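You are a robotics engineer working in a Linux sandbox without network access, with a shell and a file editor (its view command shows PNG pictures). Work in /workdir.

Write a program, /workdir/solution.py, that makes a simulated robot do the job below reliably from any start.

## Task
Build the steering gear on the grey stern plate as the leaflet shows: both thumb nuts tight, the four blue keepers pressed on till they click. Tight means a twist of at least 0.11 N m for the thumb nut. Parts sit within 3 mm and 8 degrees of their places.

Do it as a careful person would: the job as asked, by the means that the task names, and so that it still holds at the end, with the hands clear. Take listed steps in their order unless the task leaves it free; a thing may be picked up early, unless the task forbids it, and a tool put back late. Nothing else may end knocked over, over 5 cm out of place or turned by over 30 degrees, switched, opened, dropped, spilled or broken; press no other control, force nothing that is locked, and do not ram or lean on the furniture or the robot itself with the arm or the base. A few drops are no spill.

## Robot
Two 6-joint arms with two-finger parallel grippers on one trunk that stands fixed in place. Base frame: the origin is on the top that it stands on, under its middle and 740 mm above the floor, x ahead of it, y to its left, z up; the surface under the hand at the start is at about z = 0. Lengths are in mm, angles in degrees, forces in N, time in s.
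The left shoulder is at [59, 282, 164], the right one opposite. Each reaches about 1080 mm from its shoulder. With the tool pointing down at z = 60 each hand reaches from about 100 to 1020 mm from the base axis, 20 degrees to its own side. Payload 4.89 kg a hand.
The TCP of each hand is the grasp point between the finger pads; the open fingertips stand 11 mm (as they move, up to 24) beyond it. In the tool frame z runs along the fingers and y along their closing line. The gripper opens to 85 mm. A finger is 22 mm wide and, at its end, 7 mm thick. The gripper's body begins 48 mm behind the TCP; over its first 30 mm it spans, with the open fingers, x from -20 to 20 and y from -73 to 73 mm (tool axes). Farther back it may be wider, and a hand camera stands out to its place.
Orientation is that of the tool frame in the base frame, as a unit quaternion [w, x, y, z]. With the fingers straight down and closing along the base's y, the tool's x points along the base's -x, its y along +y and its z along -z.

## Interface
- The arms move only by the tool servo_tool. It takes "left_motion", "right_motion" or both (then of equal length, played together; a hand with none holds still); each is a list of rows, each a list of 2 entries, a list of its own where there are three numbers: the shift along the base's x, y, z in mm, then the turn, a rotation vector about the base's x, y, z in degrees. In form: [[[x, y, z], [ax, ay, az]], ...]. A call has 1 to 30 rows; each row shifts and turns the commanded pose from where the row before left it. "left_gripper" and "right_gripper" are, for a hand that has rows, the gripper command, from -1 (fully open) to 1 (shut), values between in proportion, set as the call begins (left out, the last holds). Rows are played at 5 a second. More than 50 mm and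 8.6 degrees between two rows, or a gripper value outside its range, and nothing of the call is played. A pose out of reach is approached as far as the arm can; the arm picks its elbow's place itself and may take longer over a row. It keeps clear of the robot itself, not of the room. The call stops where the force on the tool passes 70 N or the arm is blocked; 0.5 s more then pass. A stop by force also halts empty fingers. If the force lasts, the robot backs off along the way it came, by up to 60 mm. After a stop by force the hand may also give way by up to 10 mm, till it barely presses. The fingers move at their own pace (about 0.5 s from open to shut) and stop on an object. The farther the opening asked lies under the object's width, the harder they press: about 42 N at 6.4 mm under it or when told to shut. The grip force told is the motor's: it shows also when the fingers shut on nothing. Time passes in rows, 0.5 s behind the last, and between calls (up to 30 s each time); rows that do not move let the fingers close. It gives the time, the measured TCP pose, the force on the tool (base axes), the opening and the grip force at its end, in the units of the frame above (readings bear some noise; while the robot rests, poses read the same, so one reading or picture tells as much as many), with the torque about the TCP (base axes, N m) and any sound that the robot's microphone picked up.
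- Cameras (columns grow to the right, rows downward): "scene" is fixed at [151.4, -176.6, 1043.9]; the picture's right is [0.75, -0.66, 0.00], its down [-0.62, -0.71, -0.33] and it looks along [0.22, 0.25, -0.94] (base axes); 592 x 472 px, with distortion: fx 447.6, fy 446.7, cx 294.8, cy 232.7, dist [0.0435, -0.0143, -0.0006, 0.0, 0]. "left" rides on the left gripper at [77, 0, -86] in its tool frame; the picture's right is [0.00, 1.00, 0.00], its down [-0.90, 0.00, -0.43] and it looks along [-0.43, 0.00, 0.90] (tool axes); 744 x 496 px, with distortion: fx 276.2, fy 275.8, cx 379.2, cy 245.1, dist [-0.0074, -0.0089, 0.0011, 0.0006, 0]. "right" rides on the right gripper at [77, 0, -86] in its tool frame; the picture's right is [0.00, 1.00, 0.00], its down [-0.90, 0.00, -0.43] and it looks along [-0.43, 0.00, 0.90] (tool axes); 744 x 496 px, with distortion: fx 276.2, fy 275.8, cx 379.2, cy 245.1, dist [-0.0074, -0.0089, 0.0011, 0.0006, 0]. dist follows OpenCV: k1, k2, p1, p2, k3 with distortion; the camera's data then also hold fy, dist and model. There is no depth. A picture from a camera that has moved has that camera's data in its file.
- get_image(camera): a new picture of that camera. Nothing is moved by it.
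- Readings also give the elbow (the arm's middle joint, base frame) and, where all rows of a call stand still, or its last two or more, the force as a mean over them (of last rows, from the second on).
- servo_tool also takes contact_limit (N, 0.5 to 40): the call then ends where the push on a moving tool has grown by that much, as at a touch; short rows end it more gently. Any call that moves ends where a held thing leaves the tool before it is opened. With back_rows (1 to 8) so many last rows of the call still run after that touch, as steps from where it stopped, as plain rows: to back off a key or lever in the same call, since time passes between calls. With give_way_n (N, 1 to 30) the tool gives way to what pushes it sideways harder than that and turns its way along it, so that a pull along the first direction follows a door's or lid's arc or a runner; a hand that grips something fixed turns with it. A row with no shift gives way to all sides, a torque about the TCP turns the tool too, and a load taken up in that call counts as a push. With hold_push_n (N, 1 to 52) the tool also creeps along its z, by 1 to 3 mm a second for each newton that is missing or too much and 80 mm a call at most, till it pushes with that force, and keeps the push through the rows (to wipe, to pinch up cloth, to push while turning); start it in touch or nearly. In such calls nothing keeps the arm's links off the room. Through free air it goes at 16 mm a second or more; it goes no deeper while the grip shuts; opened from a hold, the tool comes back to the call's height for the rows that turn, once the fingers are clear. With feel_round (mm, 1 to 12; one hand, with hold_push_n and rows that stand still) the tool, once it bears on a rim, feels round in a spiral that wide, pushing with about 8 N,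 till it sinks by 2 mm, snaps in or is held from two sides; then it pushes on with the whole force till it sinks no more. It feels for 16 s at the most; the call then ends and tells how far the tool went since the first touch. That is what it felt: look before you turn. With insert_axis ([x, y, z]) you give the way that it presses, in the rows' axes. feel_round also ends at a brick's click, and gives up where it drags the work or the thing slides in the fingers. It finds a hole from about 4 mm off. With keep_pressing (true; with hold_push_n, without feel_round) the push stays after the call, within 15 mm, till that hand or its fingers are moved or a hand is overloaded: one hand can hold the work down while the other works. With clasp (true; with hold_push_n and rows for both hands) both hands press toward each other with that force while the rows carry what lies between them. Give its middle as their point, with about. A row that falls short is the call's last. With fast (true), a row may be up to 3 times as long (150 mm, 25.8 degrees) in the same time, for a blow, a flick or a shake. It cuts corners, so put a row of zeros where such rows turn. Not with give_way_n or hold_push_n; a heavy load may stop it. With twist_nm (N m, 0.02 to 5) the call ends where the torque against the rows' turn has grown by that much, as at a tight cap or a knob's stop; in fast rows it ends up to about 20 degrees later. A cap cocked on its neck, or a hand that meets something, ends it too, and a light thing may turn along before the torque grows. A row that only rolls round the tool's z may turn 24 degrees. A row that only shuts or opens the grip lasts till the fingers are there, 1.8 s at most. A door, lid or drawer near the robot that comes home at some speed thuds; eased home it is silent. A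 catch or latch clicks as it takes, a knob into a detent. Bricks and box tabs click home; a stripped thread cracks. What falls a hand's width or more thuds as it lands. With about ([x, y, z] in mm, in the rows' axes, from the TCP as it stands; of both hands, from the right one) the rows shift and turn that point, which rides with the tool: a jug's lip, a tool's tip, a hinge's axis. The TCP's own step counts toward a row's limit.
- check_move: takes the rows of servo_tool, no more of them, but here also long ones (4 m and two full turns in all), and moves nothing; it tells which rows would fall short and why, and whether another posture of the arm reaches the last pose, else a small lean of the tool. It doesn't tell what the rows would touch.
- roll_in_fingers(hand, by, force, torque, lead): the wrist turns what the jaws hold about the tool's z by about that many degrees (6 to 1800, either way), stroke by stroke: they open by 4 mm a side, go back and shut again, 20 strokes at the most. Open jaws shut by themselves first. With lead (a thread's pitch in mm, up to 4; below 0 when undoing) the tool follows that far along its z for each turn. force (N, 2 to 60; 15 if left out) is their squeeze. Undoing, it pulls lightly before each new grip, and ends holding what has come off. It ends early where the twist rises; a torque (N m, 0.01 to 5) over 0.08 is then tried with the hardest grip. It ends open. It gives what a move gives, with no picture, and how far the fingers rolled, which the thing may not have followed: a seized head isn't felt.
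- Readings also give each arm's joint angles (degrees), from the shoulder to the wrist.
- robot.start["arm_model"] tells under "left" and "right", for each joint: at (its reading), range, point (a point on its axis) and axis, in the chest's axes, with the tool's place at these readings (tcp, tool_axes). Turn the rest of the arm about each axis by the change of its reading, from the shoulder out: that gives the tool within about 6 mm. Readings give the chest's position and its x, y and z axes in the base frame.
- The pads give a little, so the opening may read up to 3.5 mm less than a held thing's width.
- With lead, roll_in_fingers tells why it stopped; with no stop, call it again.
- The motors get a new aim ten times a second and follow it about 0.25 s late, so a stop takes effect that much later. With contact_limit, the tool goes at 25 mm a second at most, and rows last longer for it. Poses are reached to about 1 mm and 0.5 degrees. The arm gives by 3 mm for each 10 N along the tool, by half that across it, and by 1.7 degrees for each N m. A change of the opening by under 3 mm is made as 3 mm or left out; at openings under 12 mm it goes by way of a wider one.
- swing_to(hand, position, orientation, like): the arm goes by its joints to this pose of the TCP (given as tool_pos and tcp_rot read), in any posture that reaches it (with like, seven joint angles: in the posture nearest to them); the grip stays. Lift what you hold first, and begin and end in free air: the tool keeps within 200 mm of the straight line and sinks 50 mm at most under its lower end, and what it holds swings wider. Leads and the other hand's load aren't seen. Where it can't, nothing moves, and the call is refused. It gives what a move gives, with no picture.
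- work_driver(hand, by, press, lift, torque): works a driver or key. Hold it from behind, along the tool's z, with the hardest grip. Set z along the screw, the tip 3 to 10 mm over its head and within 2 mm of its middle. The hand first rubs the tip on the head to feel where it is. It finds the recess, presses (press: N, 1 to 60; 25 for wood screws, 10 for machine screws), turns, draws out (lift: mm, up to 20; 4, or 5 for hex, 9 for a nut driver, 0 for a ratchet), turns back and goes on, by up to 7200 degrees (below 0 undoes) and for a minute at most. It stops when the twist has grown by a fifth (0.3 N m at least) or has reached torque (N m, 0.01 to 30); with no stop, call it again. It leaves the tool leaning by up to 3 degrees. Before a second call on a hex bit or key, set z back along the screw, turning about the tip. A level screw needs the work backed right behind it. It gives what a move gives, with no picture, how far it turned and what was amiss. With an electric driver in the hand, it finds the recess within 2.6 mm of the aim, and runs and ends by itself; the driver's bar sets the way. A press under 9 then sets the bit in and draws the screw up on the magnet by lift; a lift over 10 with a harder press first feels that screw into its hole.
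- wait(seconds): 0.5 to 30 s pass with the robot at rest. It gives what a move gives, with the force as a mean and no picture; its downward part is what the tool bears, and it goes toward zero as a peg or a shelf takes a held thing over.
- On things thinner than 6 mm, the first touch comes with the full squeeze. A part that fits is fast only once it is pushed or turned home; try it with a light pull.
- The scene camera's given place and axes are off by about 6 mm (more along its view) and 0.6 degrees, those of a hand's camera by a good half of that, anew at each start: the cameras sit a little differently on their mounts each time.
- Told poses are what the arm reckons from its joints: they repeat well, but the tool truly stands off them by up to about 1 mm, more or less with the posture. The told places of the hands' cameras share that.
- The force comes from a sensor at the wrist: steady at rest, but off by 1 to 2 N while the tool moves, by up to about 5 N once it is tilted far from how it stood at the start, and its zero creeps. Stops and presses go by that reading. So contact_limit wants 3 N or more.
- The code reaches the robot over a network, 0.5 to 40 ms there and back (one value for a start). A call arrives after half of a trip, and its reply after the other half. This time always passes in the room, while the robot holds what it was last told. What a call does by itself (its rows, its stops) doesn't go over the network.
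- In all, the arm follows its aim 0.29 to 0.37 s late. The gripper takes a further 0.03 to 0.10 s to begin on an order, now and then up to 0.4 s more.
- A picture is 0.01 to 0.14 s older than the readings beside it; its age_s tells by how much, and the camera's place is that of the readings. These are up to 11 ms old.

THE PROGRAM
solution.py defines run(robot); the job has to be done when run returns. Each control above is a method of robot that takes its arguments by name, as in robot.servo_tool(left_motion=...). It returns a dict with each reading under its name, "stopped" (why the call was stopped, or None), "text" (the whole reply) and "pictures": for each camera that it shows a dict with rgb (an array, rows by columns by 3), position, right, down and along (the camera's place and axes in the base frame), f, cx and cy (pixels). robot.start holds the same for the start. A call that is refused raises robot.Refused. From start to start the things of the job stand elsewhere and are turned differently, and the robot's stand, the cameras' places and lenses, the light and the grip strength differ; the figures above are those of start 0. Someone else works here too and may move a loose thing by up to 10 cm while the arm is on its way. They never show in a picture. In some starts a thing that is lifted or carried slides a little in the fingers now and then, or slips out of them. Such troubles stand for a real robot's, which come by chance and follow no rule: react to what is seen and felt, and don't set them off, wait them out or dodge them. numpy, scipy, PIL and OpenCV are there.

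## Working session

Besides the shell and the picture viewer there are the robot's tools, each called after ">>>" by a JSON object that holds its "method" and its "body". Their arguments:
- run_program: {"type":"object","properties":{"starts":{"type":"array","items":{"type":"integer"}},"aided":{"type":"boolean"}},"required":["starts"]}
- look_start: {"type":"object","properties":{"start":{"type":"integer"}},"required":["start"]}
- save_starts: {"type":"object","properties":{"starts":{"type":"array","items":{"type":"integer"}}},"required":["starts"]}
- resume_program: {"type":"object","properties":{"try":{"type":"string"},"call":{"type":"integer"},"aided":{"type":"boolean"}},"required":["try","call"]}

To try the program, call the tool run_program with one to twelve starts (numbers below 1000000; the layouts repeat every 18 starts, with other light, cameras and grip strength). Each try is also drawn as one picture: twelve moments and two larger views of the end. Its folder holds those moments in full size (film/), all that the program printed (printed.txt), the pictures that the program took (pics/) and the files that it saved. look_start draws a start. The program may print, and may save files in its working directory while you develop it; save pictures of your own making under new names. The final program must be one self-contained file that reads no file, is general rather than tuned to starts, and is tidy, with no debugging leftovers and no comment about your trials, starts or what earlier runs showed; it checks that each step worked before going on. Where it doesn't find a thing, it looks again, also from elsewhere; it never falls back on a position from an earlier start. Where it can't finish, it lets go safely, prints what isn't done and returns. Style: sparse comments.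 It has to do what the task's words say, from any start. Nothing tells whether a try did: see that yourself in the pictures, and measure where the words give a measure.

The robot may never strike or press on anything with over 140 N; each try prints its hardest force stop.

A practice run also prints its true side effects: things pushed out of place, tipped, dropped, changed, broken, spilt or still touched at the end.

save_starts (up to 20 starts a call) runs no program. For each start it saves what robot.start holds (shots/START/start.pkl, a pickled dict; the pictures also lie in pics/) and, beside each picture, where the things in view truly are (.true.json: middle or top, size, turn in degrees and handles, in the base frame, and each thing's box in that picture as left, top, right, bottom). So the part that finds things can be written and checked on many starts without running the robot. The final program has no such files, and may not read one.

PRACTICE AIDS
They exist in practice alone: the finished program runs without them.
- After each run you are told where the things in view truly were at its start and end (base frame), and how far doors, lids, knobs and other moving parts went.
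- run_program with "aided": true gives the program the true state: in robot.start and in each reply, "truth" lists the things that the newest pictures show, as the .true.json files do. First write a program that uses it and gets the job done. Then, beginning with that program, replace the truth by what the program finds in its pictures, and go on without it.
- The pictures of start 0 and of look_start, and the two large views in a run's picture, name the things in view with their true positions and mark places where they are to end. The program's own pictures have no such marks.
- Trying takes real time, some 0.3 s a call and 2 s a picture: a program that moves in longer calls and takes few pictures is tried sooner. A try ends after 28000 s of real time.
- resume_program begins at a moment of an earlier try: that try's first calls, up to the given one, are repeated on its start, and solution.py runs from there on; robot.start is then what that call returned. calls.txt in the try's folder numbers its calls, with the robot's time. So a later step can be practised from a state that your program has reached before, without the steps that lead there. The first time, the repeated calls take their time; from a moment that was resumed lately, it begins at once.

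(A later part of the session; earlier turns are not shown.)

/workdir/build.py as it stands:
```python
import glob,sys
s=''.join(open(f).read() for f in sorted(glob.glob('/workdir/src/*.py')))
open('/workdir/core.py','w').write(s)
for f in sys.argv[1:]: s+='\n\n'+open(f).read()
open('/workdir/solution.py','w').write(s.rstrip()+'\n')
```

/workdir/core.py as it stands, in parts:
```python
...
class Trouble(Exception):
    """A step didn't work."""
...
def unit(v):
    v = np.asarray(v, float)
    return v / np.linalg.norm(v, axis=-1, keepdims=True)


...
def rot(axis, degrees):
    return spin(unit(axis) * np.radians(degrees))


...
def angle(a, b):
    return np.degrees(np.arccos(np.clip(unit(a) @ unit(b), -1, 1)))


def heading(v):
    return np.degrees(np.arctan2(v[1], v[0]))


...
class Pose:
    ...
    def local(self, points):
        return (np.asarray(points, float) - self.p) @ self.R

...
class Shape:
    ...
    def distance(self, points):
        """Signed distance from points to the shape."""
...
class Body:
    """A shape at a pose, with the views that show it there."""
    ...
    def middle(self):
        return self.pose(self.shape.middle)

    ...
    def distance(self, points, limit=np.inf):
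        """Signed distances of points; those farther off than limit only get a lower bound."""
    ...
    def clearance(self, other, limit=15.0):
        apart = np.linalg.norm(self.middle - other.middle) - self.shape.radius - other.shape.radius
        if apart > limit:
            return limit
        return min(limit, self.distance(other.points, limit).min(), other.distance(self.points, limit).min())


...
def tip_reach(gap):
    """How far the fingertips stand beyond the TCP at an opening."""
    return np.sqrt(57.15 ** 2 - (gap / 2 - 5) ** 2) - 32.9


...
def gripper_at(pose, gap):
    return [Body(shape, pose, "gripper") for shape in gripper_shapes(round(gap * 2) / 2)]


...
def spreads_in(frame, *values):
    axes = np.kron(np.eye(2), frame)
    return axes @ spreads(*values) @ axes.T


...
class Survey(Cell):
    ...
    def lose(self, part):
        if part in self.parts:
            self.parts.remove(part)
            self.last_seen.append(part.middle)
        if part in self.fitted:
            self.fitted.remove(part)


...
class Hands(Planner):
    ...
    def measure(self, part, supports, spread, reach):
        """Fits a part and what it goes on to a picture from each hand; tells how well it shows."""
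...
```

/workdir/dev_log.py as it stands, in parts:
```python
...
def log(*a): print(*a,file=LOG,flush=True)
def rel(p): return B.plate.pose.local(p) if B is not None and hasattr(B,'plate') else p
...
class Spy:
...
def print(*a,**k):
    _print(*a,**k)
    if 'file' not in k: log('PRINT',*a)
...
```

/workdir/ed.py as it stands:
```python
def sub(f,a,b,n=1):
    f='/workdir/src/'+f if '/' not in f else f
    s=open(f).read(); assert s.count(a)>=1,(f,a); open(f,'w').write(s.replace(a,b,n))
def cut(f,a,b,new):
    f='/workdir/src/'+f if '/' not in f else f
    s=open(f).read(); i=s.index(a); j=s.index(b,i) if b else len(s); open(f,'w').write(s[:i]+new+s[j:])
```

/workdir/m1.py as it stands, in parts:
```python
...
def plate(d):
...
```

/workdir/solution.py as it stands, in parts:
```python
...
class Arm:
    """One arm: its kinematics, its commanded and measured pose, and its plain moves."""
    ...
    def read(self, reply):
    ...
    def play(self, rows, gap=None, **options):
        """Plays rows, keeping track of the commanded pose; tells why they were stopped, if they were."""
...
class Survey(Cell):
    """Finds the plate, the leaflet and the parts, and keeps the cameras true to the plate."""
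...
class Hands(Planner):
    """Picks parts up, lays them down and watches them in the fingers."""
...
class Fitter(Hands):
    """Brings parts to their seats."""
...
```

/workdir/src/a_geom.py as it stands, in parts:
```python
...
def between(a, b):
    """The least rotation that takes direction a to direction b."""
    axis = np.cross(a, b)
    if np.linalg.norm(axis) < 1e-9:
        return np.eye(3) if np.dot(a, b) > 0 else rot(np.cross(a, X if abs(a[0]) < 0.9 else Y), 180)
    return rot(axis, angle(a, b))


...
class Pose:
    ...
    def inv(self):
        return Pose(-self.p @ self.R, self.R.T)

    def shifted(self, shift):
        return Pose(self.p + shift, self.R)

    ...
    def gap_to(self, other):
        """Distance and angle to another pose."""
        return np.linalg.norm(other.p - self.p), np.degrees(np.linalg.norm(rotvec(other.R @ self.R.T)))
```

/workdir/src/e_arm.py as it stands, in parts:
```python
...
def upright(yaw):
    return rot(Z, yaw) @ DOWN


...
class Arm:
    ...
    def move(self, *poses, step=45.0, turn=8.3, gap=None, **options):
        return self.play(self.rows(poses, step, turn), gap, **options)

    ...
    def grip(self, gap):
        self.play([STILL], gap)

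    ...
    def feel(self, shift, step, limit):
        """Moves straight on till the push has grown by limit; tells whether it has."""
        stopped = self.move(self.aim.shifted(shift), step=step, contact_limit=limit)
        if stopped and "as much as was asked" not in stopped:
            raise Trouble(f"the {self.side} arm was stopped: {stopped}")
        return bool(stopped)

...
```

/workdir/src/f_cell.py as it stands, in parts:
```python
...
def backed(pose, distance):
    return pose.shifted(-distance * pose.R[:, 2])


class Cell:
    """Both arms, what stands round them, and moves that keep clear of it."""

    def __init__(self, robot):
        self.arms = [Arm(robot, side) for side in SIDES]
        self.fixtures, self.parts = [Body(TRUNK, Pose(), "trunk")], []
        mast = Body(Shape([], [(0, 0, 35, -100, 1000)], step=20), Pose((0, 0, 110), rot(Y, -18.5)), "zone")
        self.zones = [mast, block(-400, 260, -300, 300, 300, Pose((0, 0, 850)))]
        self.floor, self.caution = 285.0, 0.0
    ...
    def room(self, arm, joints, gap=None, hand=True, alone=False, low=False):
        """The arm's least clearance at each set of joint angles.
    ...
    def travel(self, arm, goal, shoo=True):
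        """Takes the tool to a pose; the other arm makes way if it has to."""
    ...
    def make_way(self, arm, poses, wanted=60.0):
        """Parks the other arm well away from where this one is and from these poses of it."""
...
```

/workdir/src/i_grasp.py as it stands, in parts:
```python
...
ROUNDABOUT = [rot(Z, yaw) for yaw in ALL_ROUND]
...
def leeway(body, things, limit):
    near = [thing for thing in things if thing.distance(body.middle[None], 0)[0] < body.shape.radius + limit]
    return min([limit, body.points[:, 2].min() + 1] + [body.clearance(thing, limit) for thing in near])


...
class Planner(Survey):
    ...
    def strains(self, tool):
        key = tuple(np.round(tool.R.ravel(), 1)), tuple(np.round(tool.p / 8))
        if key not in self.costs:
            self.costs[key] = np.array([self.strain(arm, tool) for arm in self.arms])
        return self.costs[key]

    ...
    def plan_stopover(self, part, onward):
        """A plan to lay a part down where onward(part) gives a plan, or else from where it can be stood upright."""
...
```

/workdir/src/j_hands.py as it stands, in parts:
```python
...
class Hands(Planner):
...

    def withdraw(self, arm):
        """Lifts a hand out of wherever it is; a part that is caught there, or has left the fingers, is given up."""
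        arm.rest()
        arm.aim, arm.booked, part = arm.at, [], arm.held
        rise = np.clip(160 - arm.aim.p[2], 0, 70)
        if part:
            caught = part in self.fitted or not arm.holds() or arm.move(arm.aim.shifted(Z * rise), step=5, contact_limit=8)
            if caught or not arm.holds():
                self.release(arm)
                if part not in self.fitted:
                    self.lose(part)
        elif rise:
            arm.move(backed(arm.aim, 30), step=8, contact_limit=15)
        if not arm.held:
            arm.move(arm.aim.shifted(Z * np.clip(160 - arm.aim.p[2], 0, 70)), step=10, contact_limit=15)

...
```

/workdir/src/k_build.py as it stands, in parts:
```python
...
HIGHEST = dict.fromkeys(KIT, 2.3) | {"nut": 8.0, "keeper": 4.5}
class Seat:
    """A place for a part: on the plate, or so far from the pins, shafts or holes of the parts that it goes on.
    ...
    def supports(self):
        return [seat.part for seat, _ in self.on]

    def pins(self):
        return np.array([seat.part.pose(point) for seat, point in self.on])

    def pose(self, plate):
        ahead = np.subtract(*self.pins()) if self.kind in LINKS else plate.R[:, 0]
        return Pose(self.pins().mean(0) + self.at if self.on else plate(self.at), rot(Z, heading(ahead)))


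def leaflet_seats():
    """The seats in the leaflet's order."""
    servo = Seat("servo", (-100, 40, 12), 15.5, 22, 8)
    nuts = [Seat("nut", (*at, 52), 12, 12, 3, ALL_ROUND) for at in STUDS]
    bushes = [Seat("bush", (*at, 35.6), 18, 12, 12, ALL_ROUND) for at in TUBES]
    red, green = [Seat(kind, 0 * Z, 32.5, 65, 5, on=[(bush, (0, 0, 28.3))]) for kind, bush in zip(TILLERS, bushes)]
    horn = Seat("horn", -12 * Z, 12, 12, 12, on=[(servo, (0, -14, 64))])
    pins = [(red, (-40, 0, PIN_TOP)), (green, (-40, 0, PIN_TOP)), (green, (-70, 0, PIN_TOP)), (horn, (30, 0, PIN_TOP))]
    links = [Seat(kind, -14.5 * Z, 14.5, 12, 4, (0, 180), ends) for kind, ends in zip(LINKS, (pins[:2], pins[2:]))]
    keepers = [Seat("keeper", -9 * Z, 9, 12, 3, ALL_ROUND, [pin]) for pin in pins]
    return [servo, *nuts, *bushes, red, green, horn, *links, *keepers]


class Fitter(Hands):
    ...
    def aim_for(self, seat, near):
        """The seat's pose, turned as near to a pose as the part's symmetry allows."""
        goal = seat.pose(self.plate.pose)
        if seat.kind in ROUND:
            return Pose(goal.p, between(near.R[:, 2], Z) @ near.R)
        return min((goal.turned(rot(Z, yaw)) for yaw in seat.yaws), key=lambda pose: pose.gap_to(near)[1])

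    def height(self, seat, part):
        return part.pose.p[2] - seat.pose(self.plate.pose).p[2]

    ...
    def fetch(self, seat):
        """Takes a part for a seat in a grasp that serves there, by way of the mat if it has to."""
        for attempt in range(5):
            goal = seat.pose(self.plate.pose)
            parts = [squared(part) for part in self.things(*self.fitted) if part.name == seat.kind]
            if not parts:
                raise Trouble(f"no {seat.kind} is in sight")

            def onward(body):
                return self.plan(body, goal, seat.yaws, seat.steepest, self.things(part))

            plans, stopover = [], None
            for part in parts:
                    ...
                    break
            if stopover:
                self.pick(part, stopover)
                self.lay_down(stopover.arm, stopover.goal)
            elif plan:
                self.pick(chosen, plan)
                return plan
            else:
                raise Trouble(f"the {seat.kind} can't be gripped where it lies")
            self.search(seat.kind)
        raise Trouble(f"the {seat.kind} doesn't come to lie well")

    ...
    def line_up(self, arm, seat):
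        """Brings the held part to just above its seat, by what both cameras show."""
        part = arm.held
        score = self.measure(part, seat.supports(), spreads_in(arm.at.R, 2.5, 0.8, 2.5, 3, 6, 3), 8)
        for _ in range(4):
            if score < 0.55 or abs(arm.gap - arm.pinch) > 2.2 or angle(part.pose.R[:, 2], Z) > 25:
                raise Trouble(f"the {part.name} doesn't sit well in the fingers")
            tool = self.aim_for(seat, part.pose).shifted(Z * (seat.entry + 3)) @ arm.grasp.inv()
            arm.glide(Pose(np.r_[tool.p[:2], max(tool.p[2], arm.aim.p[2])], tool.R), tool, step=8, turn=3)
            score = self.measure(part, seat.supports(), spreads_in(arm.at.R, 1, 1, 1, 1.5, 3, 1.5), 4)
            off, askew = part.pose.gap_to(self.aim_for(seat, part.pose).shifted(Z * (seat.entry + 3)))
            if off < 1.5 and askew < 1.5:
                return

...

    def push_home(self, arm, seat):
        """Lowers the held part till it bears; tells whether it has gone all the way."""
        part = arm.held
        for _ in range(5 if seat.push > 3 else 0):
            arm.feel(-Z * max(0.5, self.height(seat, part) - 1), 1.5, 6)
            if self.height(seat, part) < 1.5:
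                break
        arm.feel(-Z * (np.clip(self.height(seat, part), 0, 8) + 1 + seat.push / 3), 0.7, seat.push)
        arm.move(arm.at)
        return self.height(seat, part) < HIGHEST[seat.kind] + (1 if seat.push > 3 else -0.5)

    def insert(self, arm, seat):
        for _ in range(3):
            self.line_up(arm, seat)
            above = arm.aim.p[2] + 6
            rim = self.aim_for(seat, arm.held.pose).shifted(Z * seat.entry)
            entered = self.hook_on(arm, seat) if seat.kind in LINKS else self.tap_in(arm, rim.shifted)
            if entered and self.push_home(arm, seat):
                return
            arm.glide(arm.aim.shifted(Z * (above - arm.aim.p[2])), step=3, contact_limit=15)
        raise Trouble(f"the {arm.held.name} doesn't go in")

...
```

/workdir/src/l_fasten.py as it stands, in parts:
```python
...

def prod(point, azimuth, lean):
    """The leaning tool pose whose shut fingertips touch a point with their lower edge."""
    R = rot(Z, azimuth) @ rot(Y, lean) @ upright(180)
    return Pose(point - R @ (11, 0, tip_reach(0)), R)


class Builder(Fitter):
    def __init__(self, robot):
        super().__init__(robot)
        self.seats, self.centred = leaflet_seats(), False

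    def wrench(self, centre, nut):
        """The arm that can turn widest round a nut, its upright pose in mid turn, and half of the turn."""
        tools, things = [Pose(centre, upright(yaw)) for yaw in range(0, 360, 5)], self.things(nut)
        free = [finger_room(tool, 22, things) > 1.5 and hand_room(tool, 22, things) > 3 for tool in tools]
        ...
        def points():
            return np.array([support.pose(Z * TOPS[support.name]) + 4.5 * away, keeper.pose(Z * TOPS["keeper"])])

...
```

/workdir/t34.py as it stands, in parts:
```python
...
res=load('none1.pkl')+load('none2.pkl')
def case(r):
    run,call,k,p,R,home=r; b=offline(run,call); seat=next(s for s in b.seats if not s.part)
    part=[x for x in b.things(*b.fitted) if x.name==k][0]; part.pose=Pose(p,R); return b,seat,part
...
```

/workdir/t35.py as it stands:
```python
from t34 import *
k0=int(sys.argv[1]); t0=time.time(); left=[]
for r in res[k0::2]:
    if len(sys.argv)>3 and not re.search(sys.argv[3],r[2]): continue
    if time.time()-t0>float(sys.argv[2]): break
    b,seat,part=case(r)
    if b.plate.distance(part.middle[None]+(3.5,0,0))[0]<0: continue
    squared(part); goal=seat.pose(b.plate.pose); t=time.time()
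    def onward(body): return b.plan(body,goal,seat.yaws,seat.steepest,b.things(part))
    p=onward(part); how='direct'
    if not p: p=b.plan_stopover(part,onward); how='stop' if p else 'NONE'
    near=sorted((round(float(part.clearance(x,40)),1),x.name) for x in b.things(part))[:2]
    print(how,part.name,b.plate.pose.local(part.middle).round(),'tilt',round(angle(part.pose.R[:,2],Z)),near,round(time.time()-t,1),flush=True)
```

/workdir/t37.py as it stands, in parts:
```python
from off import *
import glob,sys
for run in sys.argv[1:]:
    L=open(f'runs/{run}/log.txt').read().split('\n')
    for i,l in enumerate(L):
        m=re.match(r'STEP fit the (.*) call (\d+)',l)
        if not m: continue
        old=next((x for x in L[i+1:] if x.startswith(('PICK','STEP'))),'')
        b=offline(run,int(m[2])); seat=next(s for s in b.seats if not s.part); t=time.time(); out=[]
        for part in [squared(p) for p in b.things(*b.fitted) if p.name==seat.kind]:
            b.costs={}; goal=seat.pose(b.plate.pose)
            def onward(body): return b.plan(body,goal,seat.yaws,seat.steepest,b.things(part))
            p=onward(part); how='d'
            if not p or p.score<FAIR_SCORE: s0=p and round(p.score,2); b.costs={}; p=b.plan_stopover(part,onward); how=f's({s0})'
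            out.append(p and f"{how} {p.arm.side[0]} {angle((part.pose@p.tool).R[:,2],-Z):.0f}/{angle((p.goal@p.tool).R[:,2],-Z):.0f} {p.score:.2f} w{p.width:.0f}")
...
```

```bash
cd /workdir; cat > /tmp/e4.py <<'EOF'
import sys; sys.path.insert(0,'/workdir')
from ed import *
sub('k_build.py','''        ahead = np.subtract(*self.pins())''','''        if self.kind == "keeper":
            (below, point), = self.on
            return below.part.pose @ Pose(point + self.at)
        ahead = np.subtract(*self.pins())''')
sub('k_build.py','between(near.R[:, 2], Z) @ near.R)','between(near.R[:, 2], goal.R[:, 2]) @ near.R)')
cut('k_build.py','    def push_home(self','    def insert(self','''    def push_home(self, arm, seat):
        """Lowers the held part till it bears; tells whether it has gone all the way."""
        part, down = arm.held, -seat.pose(self.plate.pose).R[:, 2]
        for _ in range(5 if seat.push > 3 else 0):
            arm.feel(down * max(0.5, self.height(seat, part) - 1), 1.5, 6)
            if self.height(seat, part) < 1.5:
                break
        arm.feel(down * (np.clip(self.height(seat, part), 0, 8) + 1 + seat.push / 3), 0.7, seat.push)
        arm.move(arm.at)
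        return self.height(seat, part) < HIGHEST[seat.kind]

''')
sub('k_build.py','''            rim = self.aim_for(seat, arm.held.pose).shifted(Z * seat.entry)
''','''            rim = self.aim_for(seat, arm.held.pose) @ Pose(Z * seat.entry)
''')
sub('k_build.py','''            tool = self.aim_for(seat, part.pose).shifted(Z * (seat.entry + 3)) @ arm.grasp.inv()
''','''            tool = self.aim_for(seat, part.pose) @ above @ arm.grasp.inv()
''')
sub('k_build.py','part.pose.gap_to(self.aim_for(seat, part.pose).shifted(Z * (seat.entry + 3)))','part.pose.gap_to(self.aim_for(seat, part.pose) @ above)')
sub('k_build.py','''        part = arm.held
        score = self.measure(part, seat.supports(), spreads_in(arm.at.R, 2.5''','''        part, above = arm.held, Pose(Z * (seat.entry + 3))
        score = self.measure(part, seat.supports(), spreads_in(arm.at.R, 2.5''')
sub('k_build.py','Seat("keeper", -9 * Z, 9, 12, 3','Seat("keeper", -9 * Z, 9, 15, 3')
EOF
python3 /tmp/e4.py; python3 build.py; sed -n 1,90p src/a_geom.py
```

```text
"""Builds the model boat's steering gear on the stern plate (lengths in mm, angles in degrees)."""
import collections
import functools
import itertools
import re

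import cv2
import numpy as np
from scipy import linalg, ndimage
from scipy.spatial import cKDTree
from scipy.spatial.distance import cdist
from scipy.spatial.transform import Rotation

X, Y, Z = np.eye(3)
DOWN = np.diag([-1.0, 1.0, -1.0])
SIDES = ("left", "right")


class Trouble(Exception):
    """A step didn't work."""


# ---------------------------------------------------------------- geometry

def unit(v):
    v = np.asarray(v, float)
    return v / np.linalg.norm(v, axis=-1, keepdims=True)


def spin(vector):
    """Rotation matrix of a rotation vector in radians."""
    return cv2.Rodrigues(np.asarray(vector, float))[0]


def rot(axis, degrees):
    return spin(unit(axis) * np.radians(degrees))


def rotvec(matrix):
    return Rotation.from_matrix(matrix).as_rotvec()


def between(a, b):
    """The least rotation that takes direction a to direction b."""
    axis = np.cross(a, b)
    if np.linalg.norm(axis) < 1e-9:
        return np.eye(3) if np.dot(a, b) > 0 else rot(np.cross(a, X if abs(a[0]) < 0.9 else Y), 180)
    return rot(axis, angle(a, b))


def angle(a, b):
    return np.degrees(np.arccos(np.clip(unit(a) @ unit(b), -1, 1)))


def heading(v):
    return np.degrees(np.arctan2(v[1], v[0]))


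def wrap(degrees, period=360.0):
    return (degrees + period / 2) % period - period / 2


class Pose:
    def __init__(self, p=(0, 0, 0), R=None):
        self.p = np.array(p, float)
        self.R = np.eye(3) if R is None else np.array(R, float)

    def __matmul__(self, other):
        return Pose(self.p + self.R @ other.p, self.R @ other.R)

    def __call__(self, points):
        return np.asarray(points, float) @ self.R.T + self.p

    def local(self, points):
        return (np.asarray(points, float) - self.p) @ self.R

    def inv(self):
        return Pose(-self.p @ self.R, self.R.T)

    def shifted(self, shift):
        return Pose(self.p + shift, self.R)

    def turned(self, R, about=None):
        about = self.p if about is None else np.asarray(about, float)
        return Pose(about + R @ (self.p - about), R @ self.R)

    def gap_to(self, other):
        """Distance and angle to another pose."""
        return np.linalg.norm(other.p - self.p), np.degrees(np.linalg.norm(rotvec(other.R @ self.R.T)))
```

```bash
cd /workdir; cat > /tmp/e5.py <<'EOF'
import sys; sys.path.insert(0,'/workdir')
from ed import *
sub('k_build.py','Seat("keeper", -9 * Z, 9, 15, 3','Seat("keeper", -9 * Z, 9, 12, 3')
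sub('k_build.py','''        for attempt in range(5):
            goal = seat.pose(self.plate.pose)
''','''        goal = seat.pose(self.plate.pose)
        goal = Pose(goal.p, rot(Z, heading(goal.R[:, 0])))
        for attempt in range(7):
''')
sub('k_build.py','''            else:
                raise Trouble(f"the {seat.kind} can't be gripped where it lies")
''','''            else:
                self.shove(parts[attempt % len(parts)])
''')
cut('l_fasten.py','def prod(','class Builder','')
sub('f_cell.py','class Cell:','''def prod(point, azimuth, lean):
    """The leaning tool pose whose shut fingertips touch a point with their lower edge."""
    R = rot(Z, azimuth) @ rot(Y, lean) @ upright(180)
    return Pose(point - R @ (11, 0, tip_reach(0)), R)


class Cell:''')
open('/workdir/src/i_grasp.py','a').write('''
    def plan_shove(self, part):
        """The arm, the first pose of its shut fingers and their stroke that push a part to where it has most room."""
        things, ground = self.things(part), part.points[:, 2].min()
        tall = np.vstack([thing.points for thing in things])
        tall = tall[tall[:, 2] > ground + 3] - part.middle

        def openness(shift):
            return (np.hypot(*(tall - shift)[:, :2].T) - np.minimum(0.6 * tall[:, 2], 45)).min() + np.hypot(*shift[:2]) / 8

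        def free(tool):
            fingers, *hand = gripper_at(tool, 0)
            return leeway(fingers, things, 2) > 0.8 and all(leeway(body, things, 4) > 2.5 for body in hand)

        strokes, snug = [], leeway(Body(part.shape, part.pose.shifted(2 * Z)), things, 0.3) - 0.3
        for way in (turn @ X for turn in ROUNDABOUT):
            shifts = list(itertools.takewhile(
                lambda shift: leeway(Body(part.shape, part.pose.shifted(shift + 2 * Z)), things, 1) > snug,
                np.outer(range(6, 85, 6), way)))
            if len(shifts) > 1:
                strokes.append((max(map(openness, shifts)), way, shifts))
        best, bar = None, -np.inf
        for promise, way, shifts in sorted(strokes, key=lambda stroke: -stroke[0]):
            for lean, azimuth, rise in itertools.product((0, 25, 45, 60), range(0, 360, 30), {1.5, part.middle[2] - ground}):
                tools = [prod(np.r_[part.middle[:2], ground + rise] - way * back, azimuth, lean) for back in range(8, 90, 2)]
                if promise - lean / 10 <= bar:
                    break
                tool = next((tool for tool in tools if gripper_at(tool, 0)[0].clearance(part, 3) > 2.5), None)
                if not (tool and all(free(backed(tool, back)) for back in (0, 15, 30, 50, 75)) and self.strains(tool).min() < 1):
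                    continue
                for shift in list(itertools.takewhile(lambda shift: free(tool.shifted(shift + 3 * way)), shifts))[1:]:
                    if openness(shift) - lean / 10 > bar:
                        best, bar = (self.arms[self.strains(tool).argmin()], tool, shift + 3 * way), openness(shift) - lean / 10
        return best
''')
sub('j_hands.py','    def withdraw(self','''    def shove(self, part):
        """Pushes a part that can't be gripped where it lies out of its corner."""
        plan = self.plan_shove(part)
        if not plan:
            self.lose(part)
            raise Trouble(f"the {part.name} can't be reached where it lies")
        arm, tool, stroke = plan
        self.spurned.append((arm, tool))
        arm.grip(0)
        self.make_way(arm, [backed(tool, 75), tool, tool.shifted(stroke)], 30)
        self.travel(arm, backed(tool, 75))
        self.lose(part)
        if not arm.feel(tool.p - arm.aim.p, 4, 4):
            arm.feel(stroke, 3, 7)
            arm.move(tool, step=6, contact_limit=15)
        arm.move(backed(tool, 75), step=10, contact_limit=15)

    def withdraw(self''')
EOF
python3 /tmp/e5.py; python3 build.py; export OMP_NUM_THREADS=1
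cat > t38.py <<'EOF'
from t34 import *
k0=int(sys.argv[1]); t0=time.time()
NONE=[l for f in ('o3_none.txt',) for l in open(f)]
for r in res[k0::2]:
    if time.time()-t0>float(sys.argv[2]): break
    if r[2] not in ('keeper','drag link','tie bar','horn'): continue
    b,seat,part=case(r)
    key=f"NONE {part.name} {b.plate.pose.local(part.middle).round()}"
    if not any(l.startswith(key) for l in NONE): continue
    goal=seat.pose(b.plate.pose); goal=Pose(goal.p,rot(Z,heading(goal.R[:,0]))); t=time.time(); out=[]
    def onward(body): return b.plan(body,goal,seat.yaws,seat.steepest,b.things(part))
    for i in range(3):
        b.costs={}; s=b.plan_shove(part)
        if not s: out.append('no shove'); break
        arm,tool,stroke=s; part.pose=part.pose.shifted(stroke-3*unit(stroke))
        if b.plate.distance(part.middle[None]*(1,1,0)+5*Z)[0]>0: 
            part.pose=part.pose.shifted(-Z*part.points[:,2].min())
            for _ in range(20):
                if part.clearance(b.plate)<0.5 and part.name=='keeper': part.pose=part.pose.shifted(unit(stroke))
        out.append(f"{angle(tool.R[:,2],-Z):.0f}deg {stroke[:2].round()}"); b.costs={}
        if onward(part) or b.plan_stopover(part,onward): out.append('OK'); break
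    print(key[5:],out,round(time.time()-t),flush=True)
EOF
cat o3.txt o4.txt > /dev/null; (timeout 500 python3 t35.py 0 450 'keeper|link|bar|horn' > o3.txt 2>&1 &); timeout 500 python3 t35.py 1 450 'keeper|link|bar|horn' > o4.txt 2>&1; sleep 3; grep -h NONE o3.txt o4.txt > o3_none.txt; wc -l o3_none.txt o3.txt o4.txt
```

```text
   65 o3_none.txt
   70 o3.txt
   86 o4.txt
  221 total
```

```bash
cd /workdir; export OMP_NUM_THREADS=1; (timeout 570 python3 t38.py 0 480 > o1.txt 2>&1 &); timeout 570 python3 t38.py 1 480 > o2.txt 2>&1; cat o1.txt o2.txt | cut -c1-150
```

```text
drag link [-63.  28.  14.] ['no shove'] 8
keeper [-15.  -3.  19.] ['45deg [-13.  -8.]', 'no shove'] 40
keeper [-48.   3.  19.] ['no shove'] 16
drag link [-2.  1. 14.] ['0deg [-7. 13.]', '0deg [-11.  11.]', '0deg [-11.  11.]'] 45
keeper [44. 17.  7.] ['0deg [  9. -32.]', 'OK'] 12
drag link [ 2. 12. 14.] ['0deg [-13.  -8.]', '0deg [-11.  11.]', '0deg [-11.  11.]'] 43
tie bar [-42. -25.  14.] ['0deg [-39.   0.]', 'OK'] 9
keeper [-17.   8.  19.] ['no shove'] 17
keeper [-46.  22.  19.] ['no shove'] 17
keeper [-10.  69.  19.] ['no shove'] 8
keeper [-74. -20.  19.] ['no shove'] 17
keeper [-48.  92.   6.] ['no shove'] 13
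keeper [34. 20.  6.] ['no shove'] 17
drag link [-18.  11.  14.] ['45deg [-11.  11.]', '45deg [-11.  11.]', 'no shove'] 76
keeper [-83. -31.  19.] ['45deg [-4. 14.]', '45deg [ 8. 13.]', 'no shove'] 55
keeper [ 4. 26. 19.] ['0deg [-13.  -8.]', 'no shove'] 34
drag link [-32.   4.  14.] ['no shove'] 13
keeper [172. 327.   7.] ['0deg [-43.  75.]', 'no shove'] 19
keeper [311. 256.   6.] ['no shove'] 13
keeper [-36.  -2.  19.] ['no shove'] 18
keeper [-25.  16.  19.] ['no shove'] 16
drag link [-57. -21.  14.] ['45deg [14.  4.]', 'no shove'] 34
keeper [-72.  60.  19.] ['no shove'] 6
drag link [-60.  12.  14.] ['no shove'] 11
keeper [-31.  -1.  19.] ['no shove'] 17
tie bar [-53.  10.  14.] ['no shove'] 17
keeper [-44.  53.  19.] ['45deg [-13.  -8.]', 'no shove'] 41
drag link [-1.  2. 14.] ['0deg [ -8. -13.]', '0deg [-11. -11.]', '0deg [-11. -11.]', 'OK'] 44
keeper [-70.   5.  19.] ['no shove'] 9
keeper [-29.  51.  19.] ['45deg [ 11. -18.]', 'no shove'] 28
keeper [-54.  22.  19.] ['no shove'] 22
keeper [-28.  -7.  19.] ['no shove'] 27
keeper [-24.  33.  19.] ['no shove'] 17
keeper [-13.  29.  19.] ['no shove'] 13
keeper [-26.  -3.  19.] ['no shove'] 21
horn [-73. -23.  20.] ['45deg [11. 11.]', '25deg [-14.  -4.]', '45deg [ 8. 13.]'] 45
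keeper [-23. -20.  19.] ['no shove'] 17
keeper [41. 32.  6.] ['0deg [ 0. 81.]', 'OK'] 12
drag link [-18.  28.  14.] ['45deg [  5. -20.]', '45deg [-11.  11.]', '45deg [  4. -14.]'] 38
keeper [-30. -49.  19.] ['45deg [11. 18.]', 'no shove'] 29
keeper [55. 81.  6.] ['25deg [ -0. -87.]', 'OK'] 10
horn [-60. -13.  20.] ['25deg [-14.  -4.]', '45deg [ 8. 13.]', 'no shove'] 35
```

```bash
cd /workdir; cat > /tmp/e6.py <<'EOF'
import sys; sys.path.insert(0,'/workdir')
from ed import *
sub('i_grasp.py','''        best, bar = None, -np.inf
        for promise, way''','''        best, bar = None, openness(0 * Z) + 5
        for promise, way''')
sub('i_grasp.py','''                tools = [prod(np.r_[part.middle[:2], ground + rise] - way * back, azimuth, lean) for back in range(8, 90, 2)]
                if promise - lean / 10 <= bar:
                    break
''','''                if promise - lean / 10 <= bar:
                    break
                tools = (prod(np.r_[part.middle[:2], ground + rise] - way * back, azimuth, lean) for back in range(8, 90, 2))
''')
EOF
python3 /tmp/e6.py; cat > dev_drop.py <<'EOF'
RNG=[None]; _follow=Arm.follow; DROPS=[0]; SHOVED=[False]
def follow(self,route):
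    if RNG[0] is None: RNG[0]=np.random.default_rng(int(abs(self.robot.start['right_tool_pos'][0]*1000+self.robot.start['left_tool_pos'][2]*10))+SEED)
    if self.held and 'carry' in callers2() and DROPS[0]<7 and RNG[0].random()<(0.2 if self.held.name=='keeper' else 0.38):
        rows=self.rows(route,28); k=int(len(rows)*RNG[0].random()); DROPS[0]+=1
        if k: self.play(rows[:k])
        log('DROP',self.held.name,k,len(rows),rel(self.held.middle))
        self.play(rows[k:k+3],self.width+9); self.grip(0)
        raise Trouble('practice drop: the held thing left the tool')
    return _follow(self,route)
def callers2():
    f=sys._getframe(2); out=[]
    while f: out.append(f.f_code.co_name); f=f.f_back
    return out[:4]
Arm.follow=follow
_shove=Hands.shove
def shove(self,part):
    log('SHOVE',part.name,rel(part.middle)); _shove(self,part)
Hands.shove=shove
_fetch=Fitter.fetch
def fetch(self,seat):
    parts=[p for p in self.things(*self.fitted) if p.name==seat.kind]
    if not SHOVED[0] and seat.kind=='keeper' and parts:
        part=min(parts,key=lambda p:np.linalg.norm(p.middle-self.plate.pose((-30,0,0)))); SHOVED[0]=True; self.costs={}
        if self.plan_shove(part): self.shove(part); self.search('keeper')
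    return _fetch(self,seat)
Fitter.fetch=fetch
_get=Spy.__getattr__
def getattr_(s,n):
    f=_get(s,n)
    def wrapped(**k):
        rep=f(**k)
        if n=='get_image' and B is not None and hasattr(B,'plate') and 'truth' in rep:
            t=rep['truth']; t=t['things'] if isinstance(t,dict) else t
            for x in t: TRUTH.setdefault(x['name'],{})[tuple(np.round(rel(np.array(x['centre']))/4).astype(int))]=(NCALL[0],rel(np.array(x['centre'])).round().tolist(),x.get('tilt'))
        return rep
    return wrapped
TRUTH={}; Spy.__getattr__=getattr_
_search=Survey.search
def search(self,kind=None):
    n0=NCALL[0]; _search(self,kind)
    if kind and NCALL[0]>n0: log('TRUTH',kind,[v[1:] for n,d in TRUTH.items() if kind in n for v in d.values() if v[0]>n0])
Survey.search=search
SEED=0
EOF
python3 build.py dev_log.py dev_drop.py; python3 -c "import ast;ast.parse(open('solution.py').read())"; export OMP_NUM_THREADS=1; python3 t37.py 023_start39 2>&1 | tail -4 | cut -c1-150
```

```text
start39 keeper ['d l 2/2 0.87 w14', 'd l 1/2 0.75 w14'] 2.4 | left lean 2/0 score 0.88
start39 keeper ['d r 1/5 0.71 w14', 'd r 0/5 0.80 w14'] 1.7 | right lean 2/0 score 0.86
start39 keeper ['d l 1/5 0.70 w14', 'd r 0/5 0.81 w14'] 1.7 | right lean 0/0 score 0.80
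start39 keeper ['d l 1/3 0.74 w14'] 0.5 | left lean 1/0 score 0.76
```

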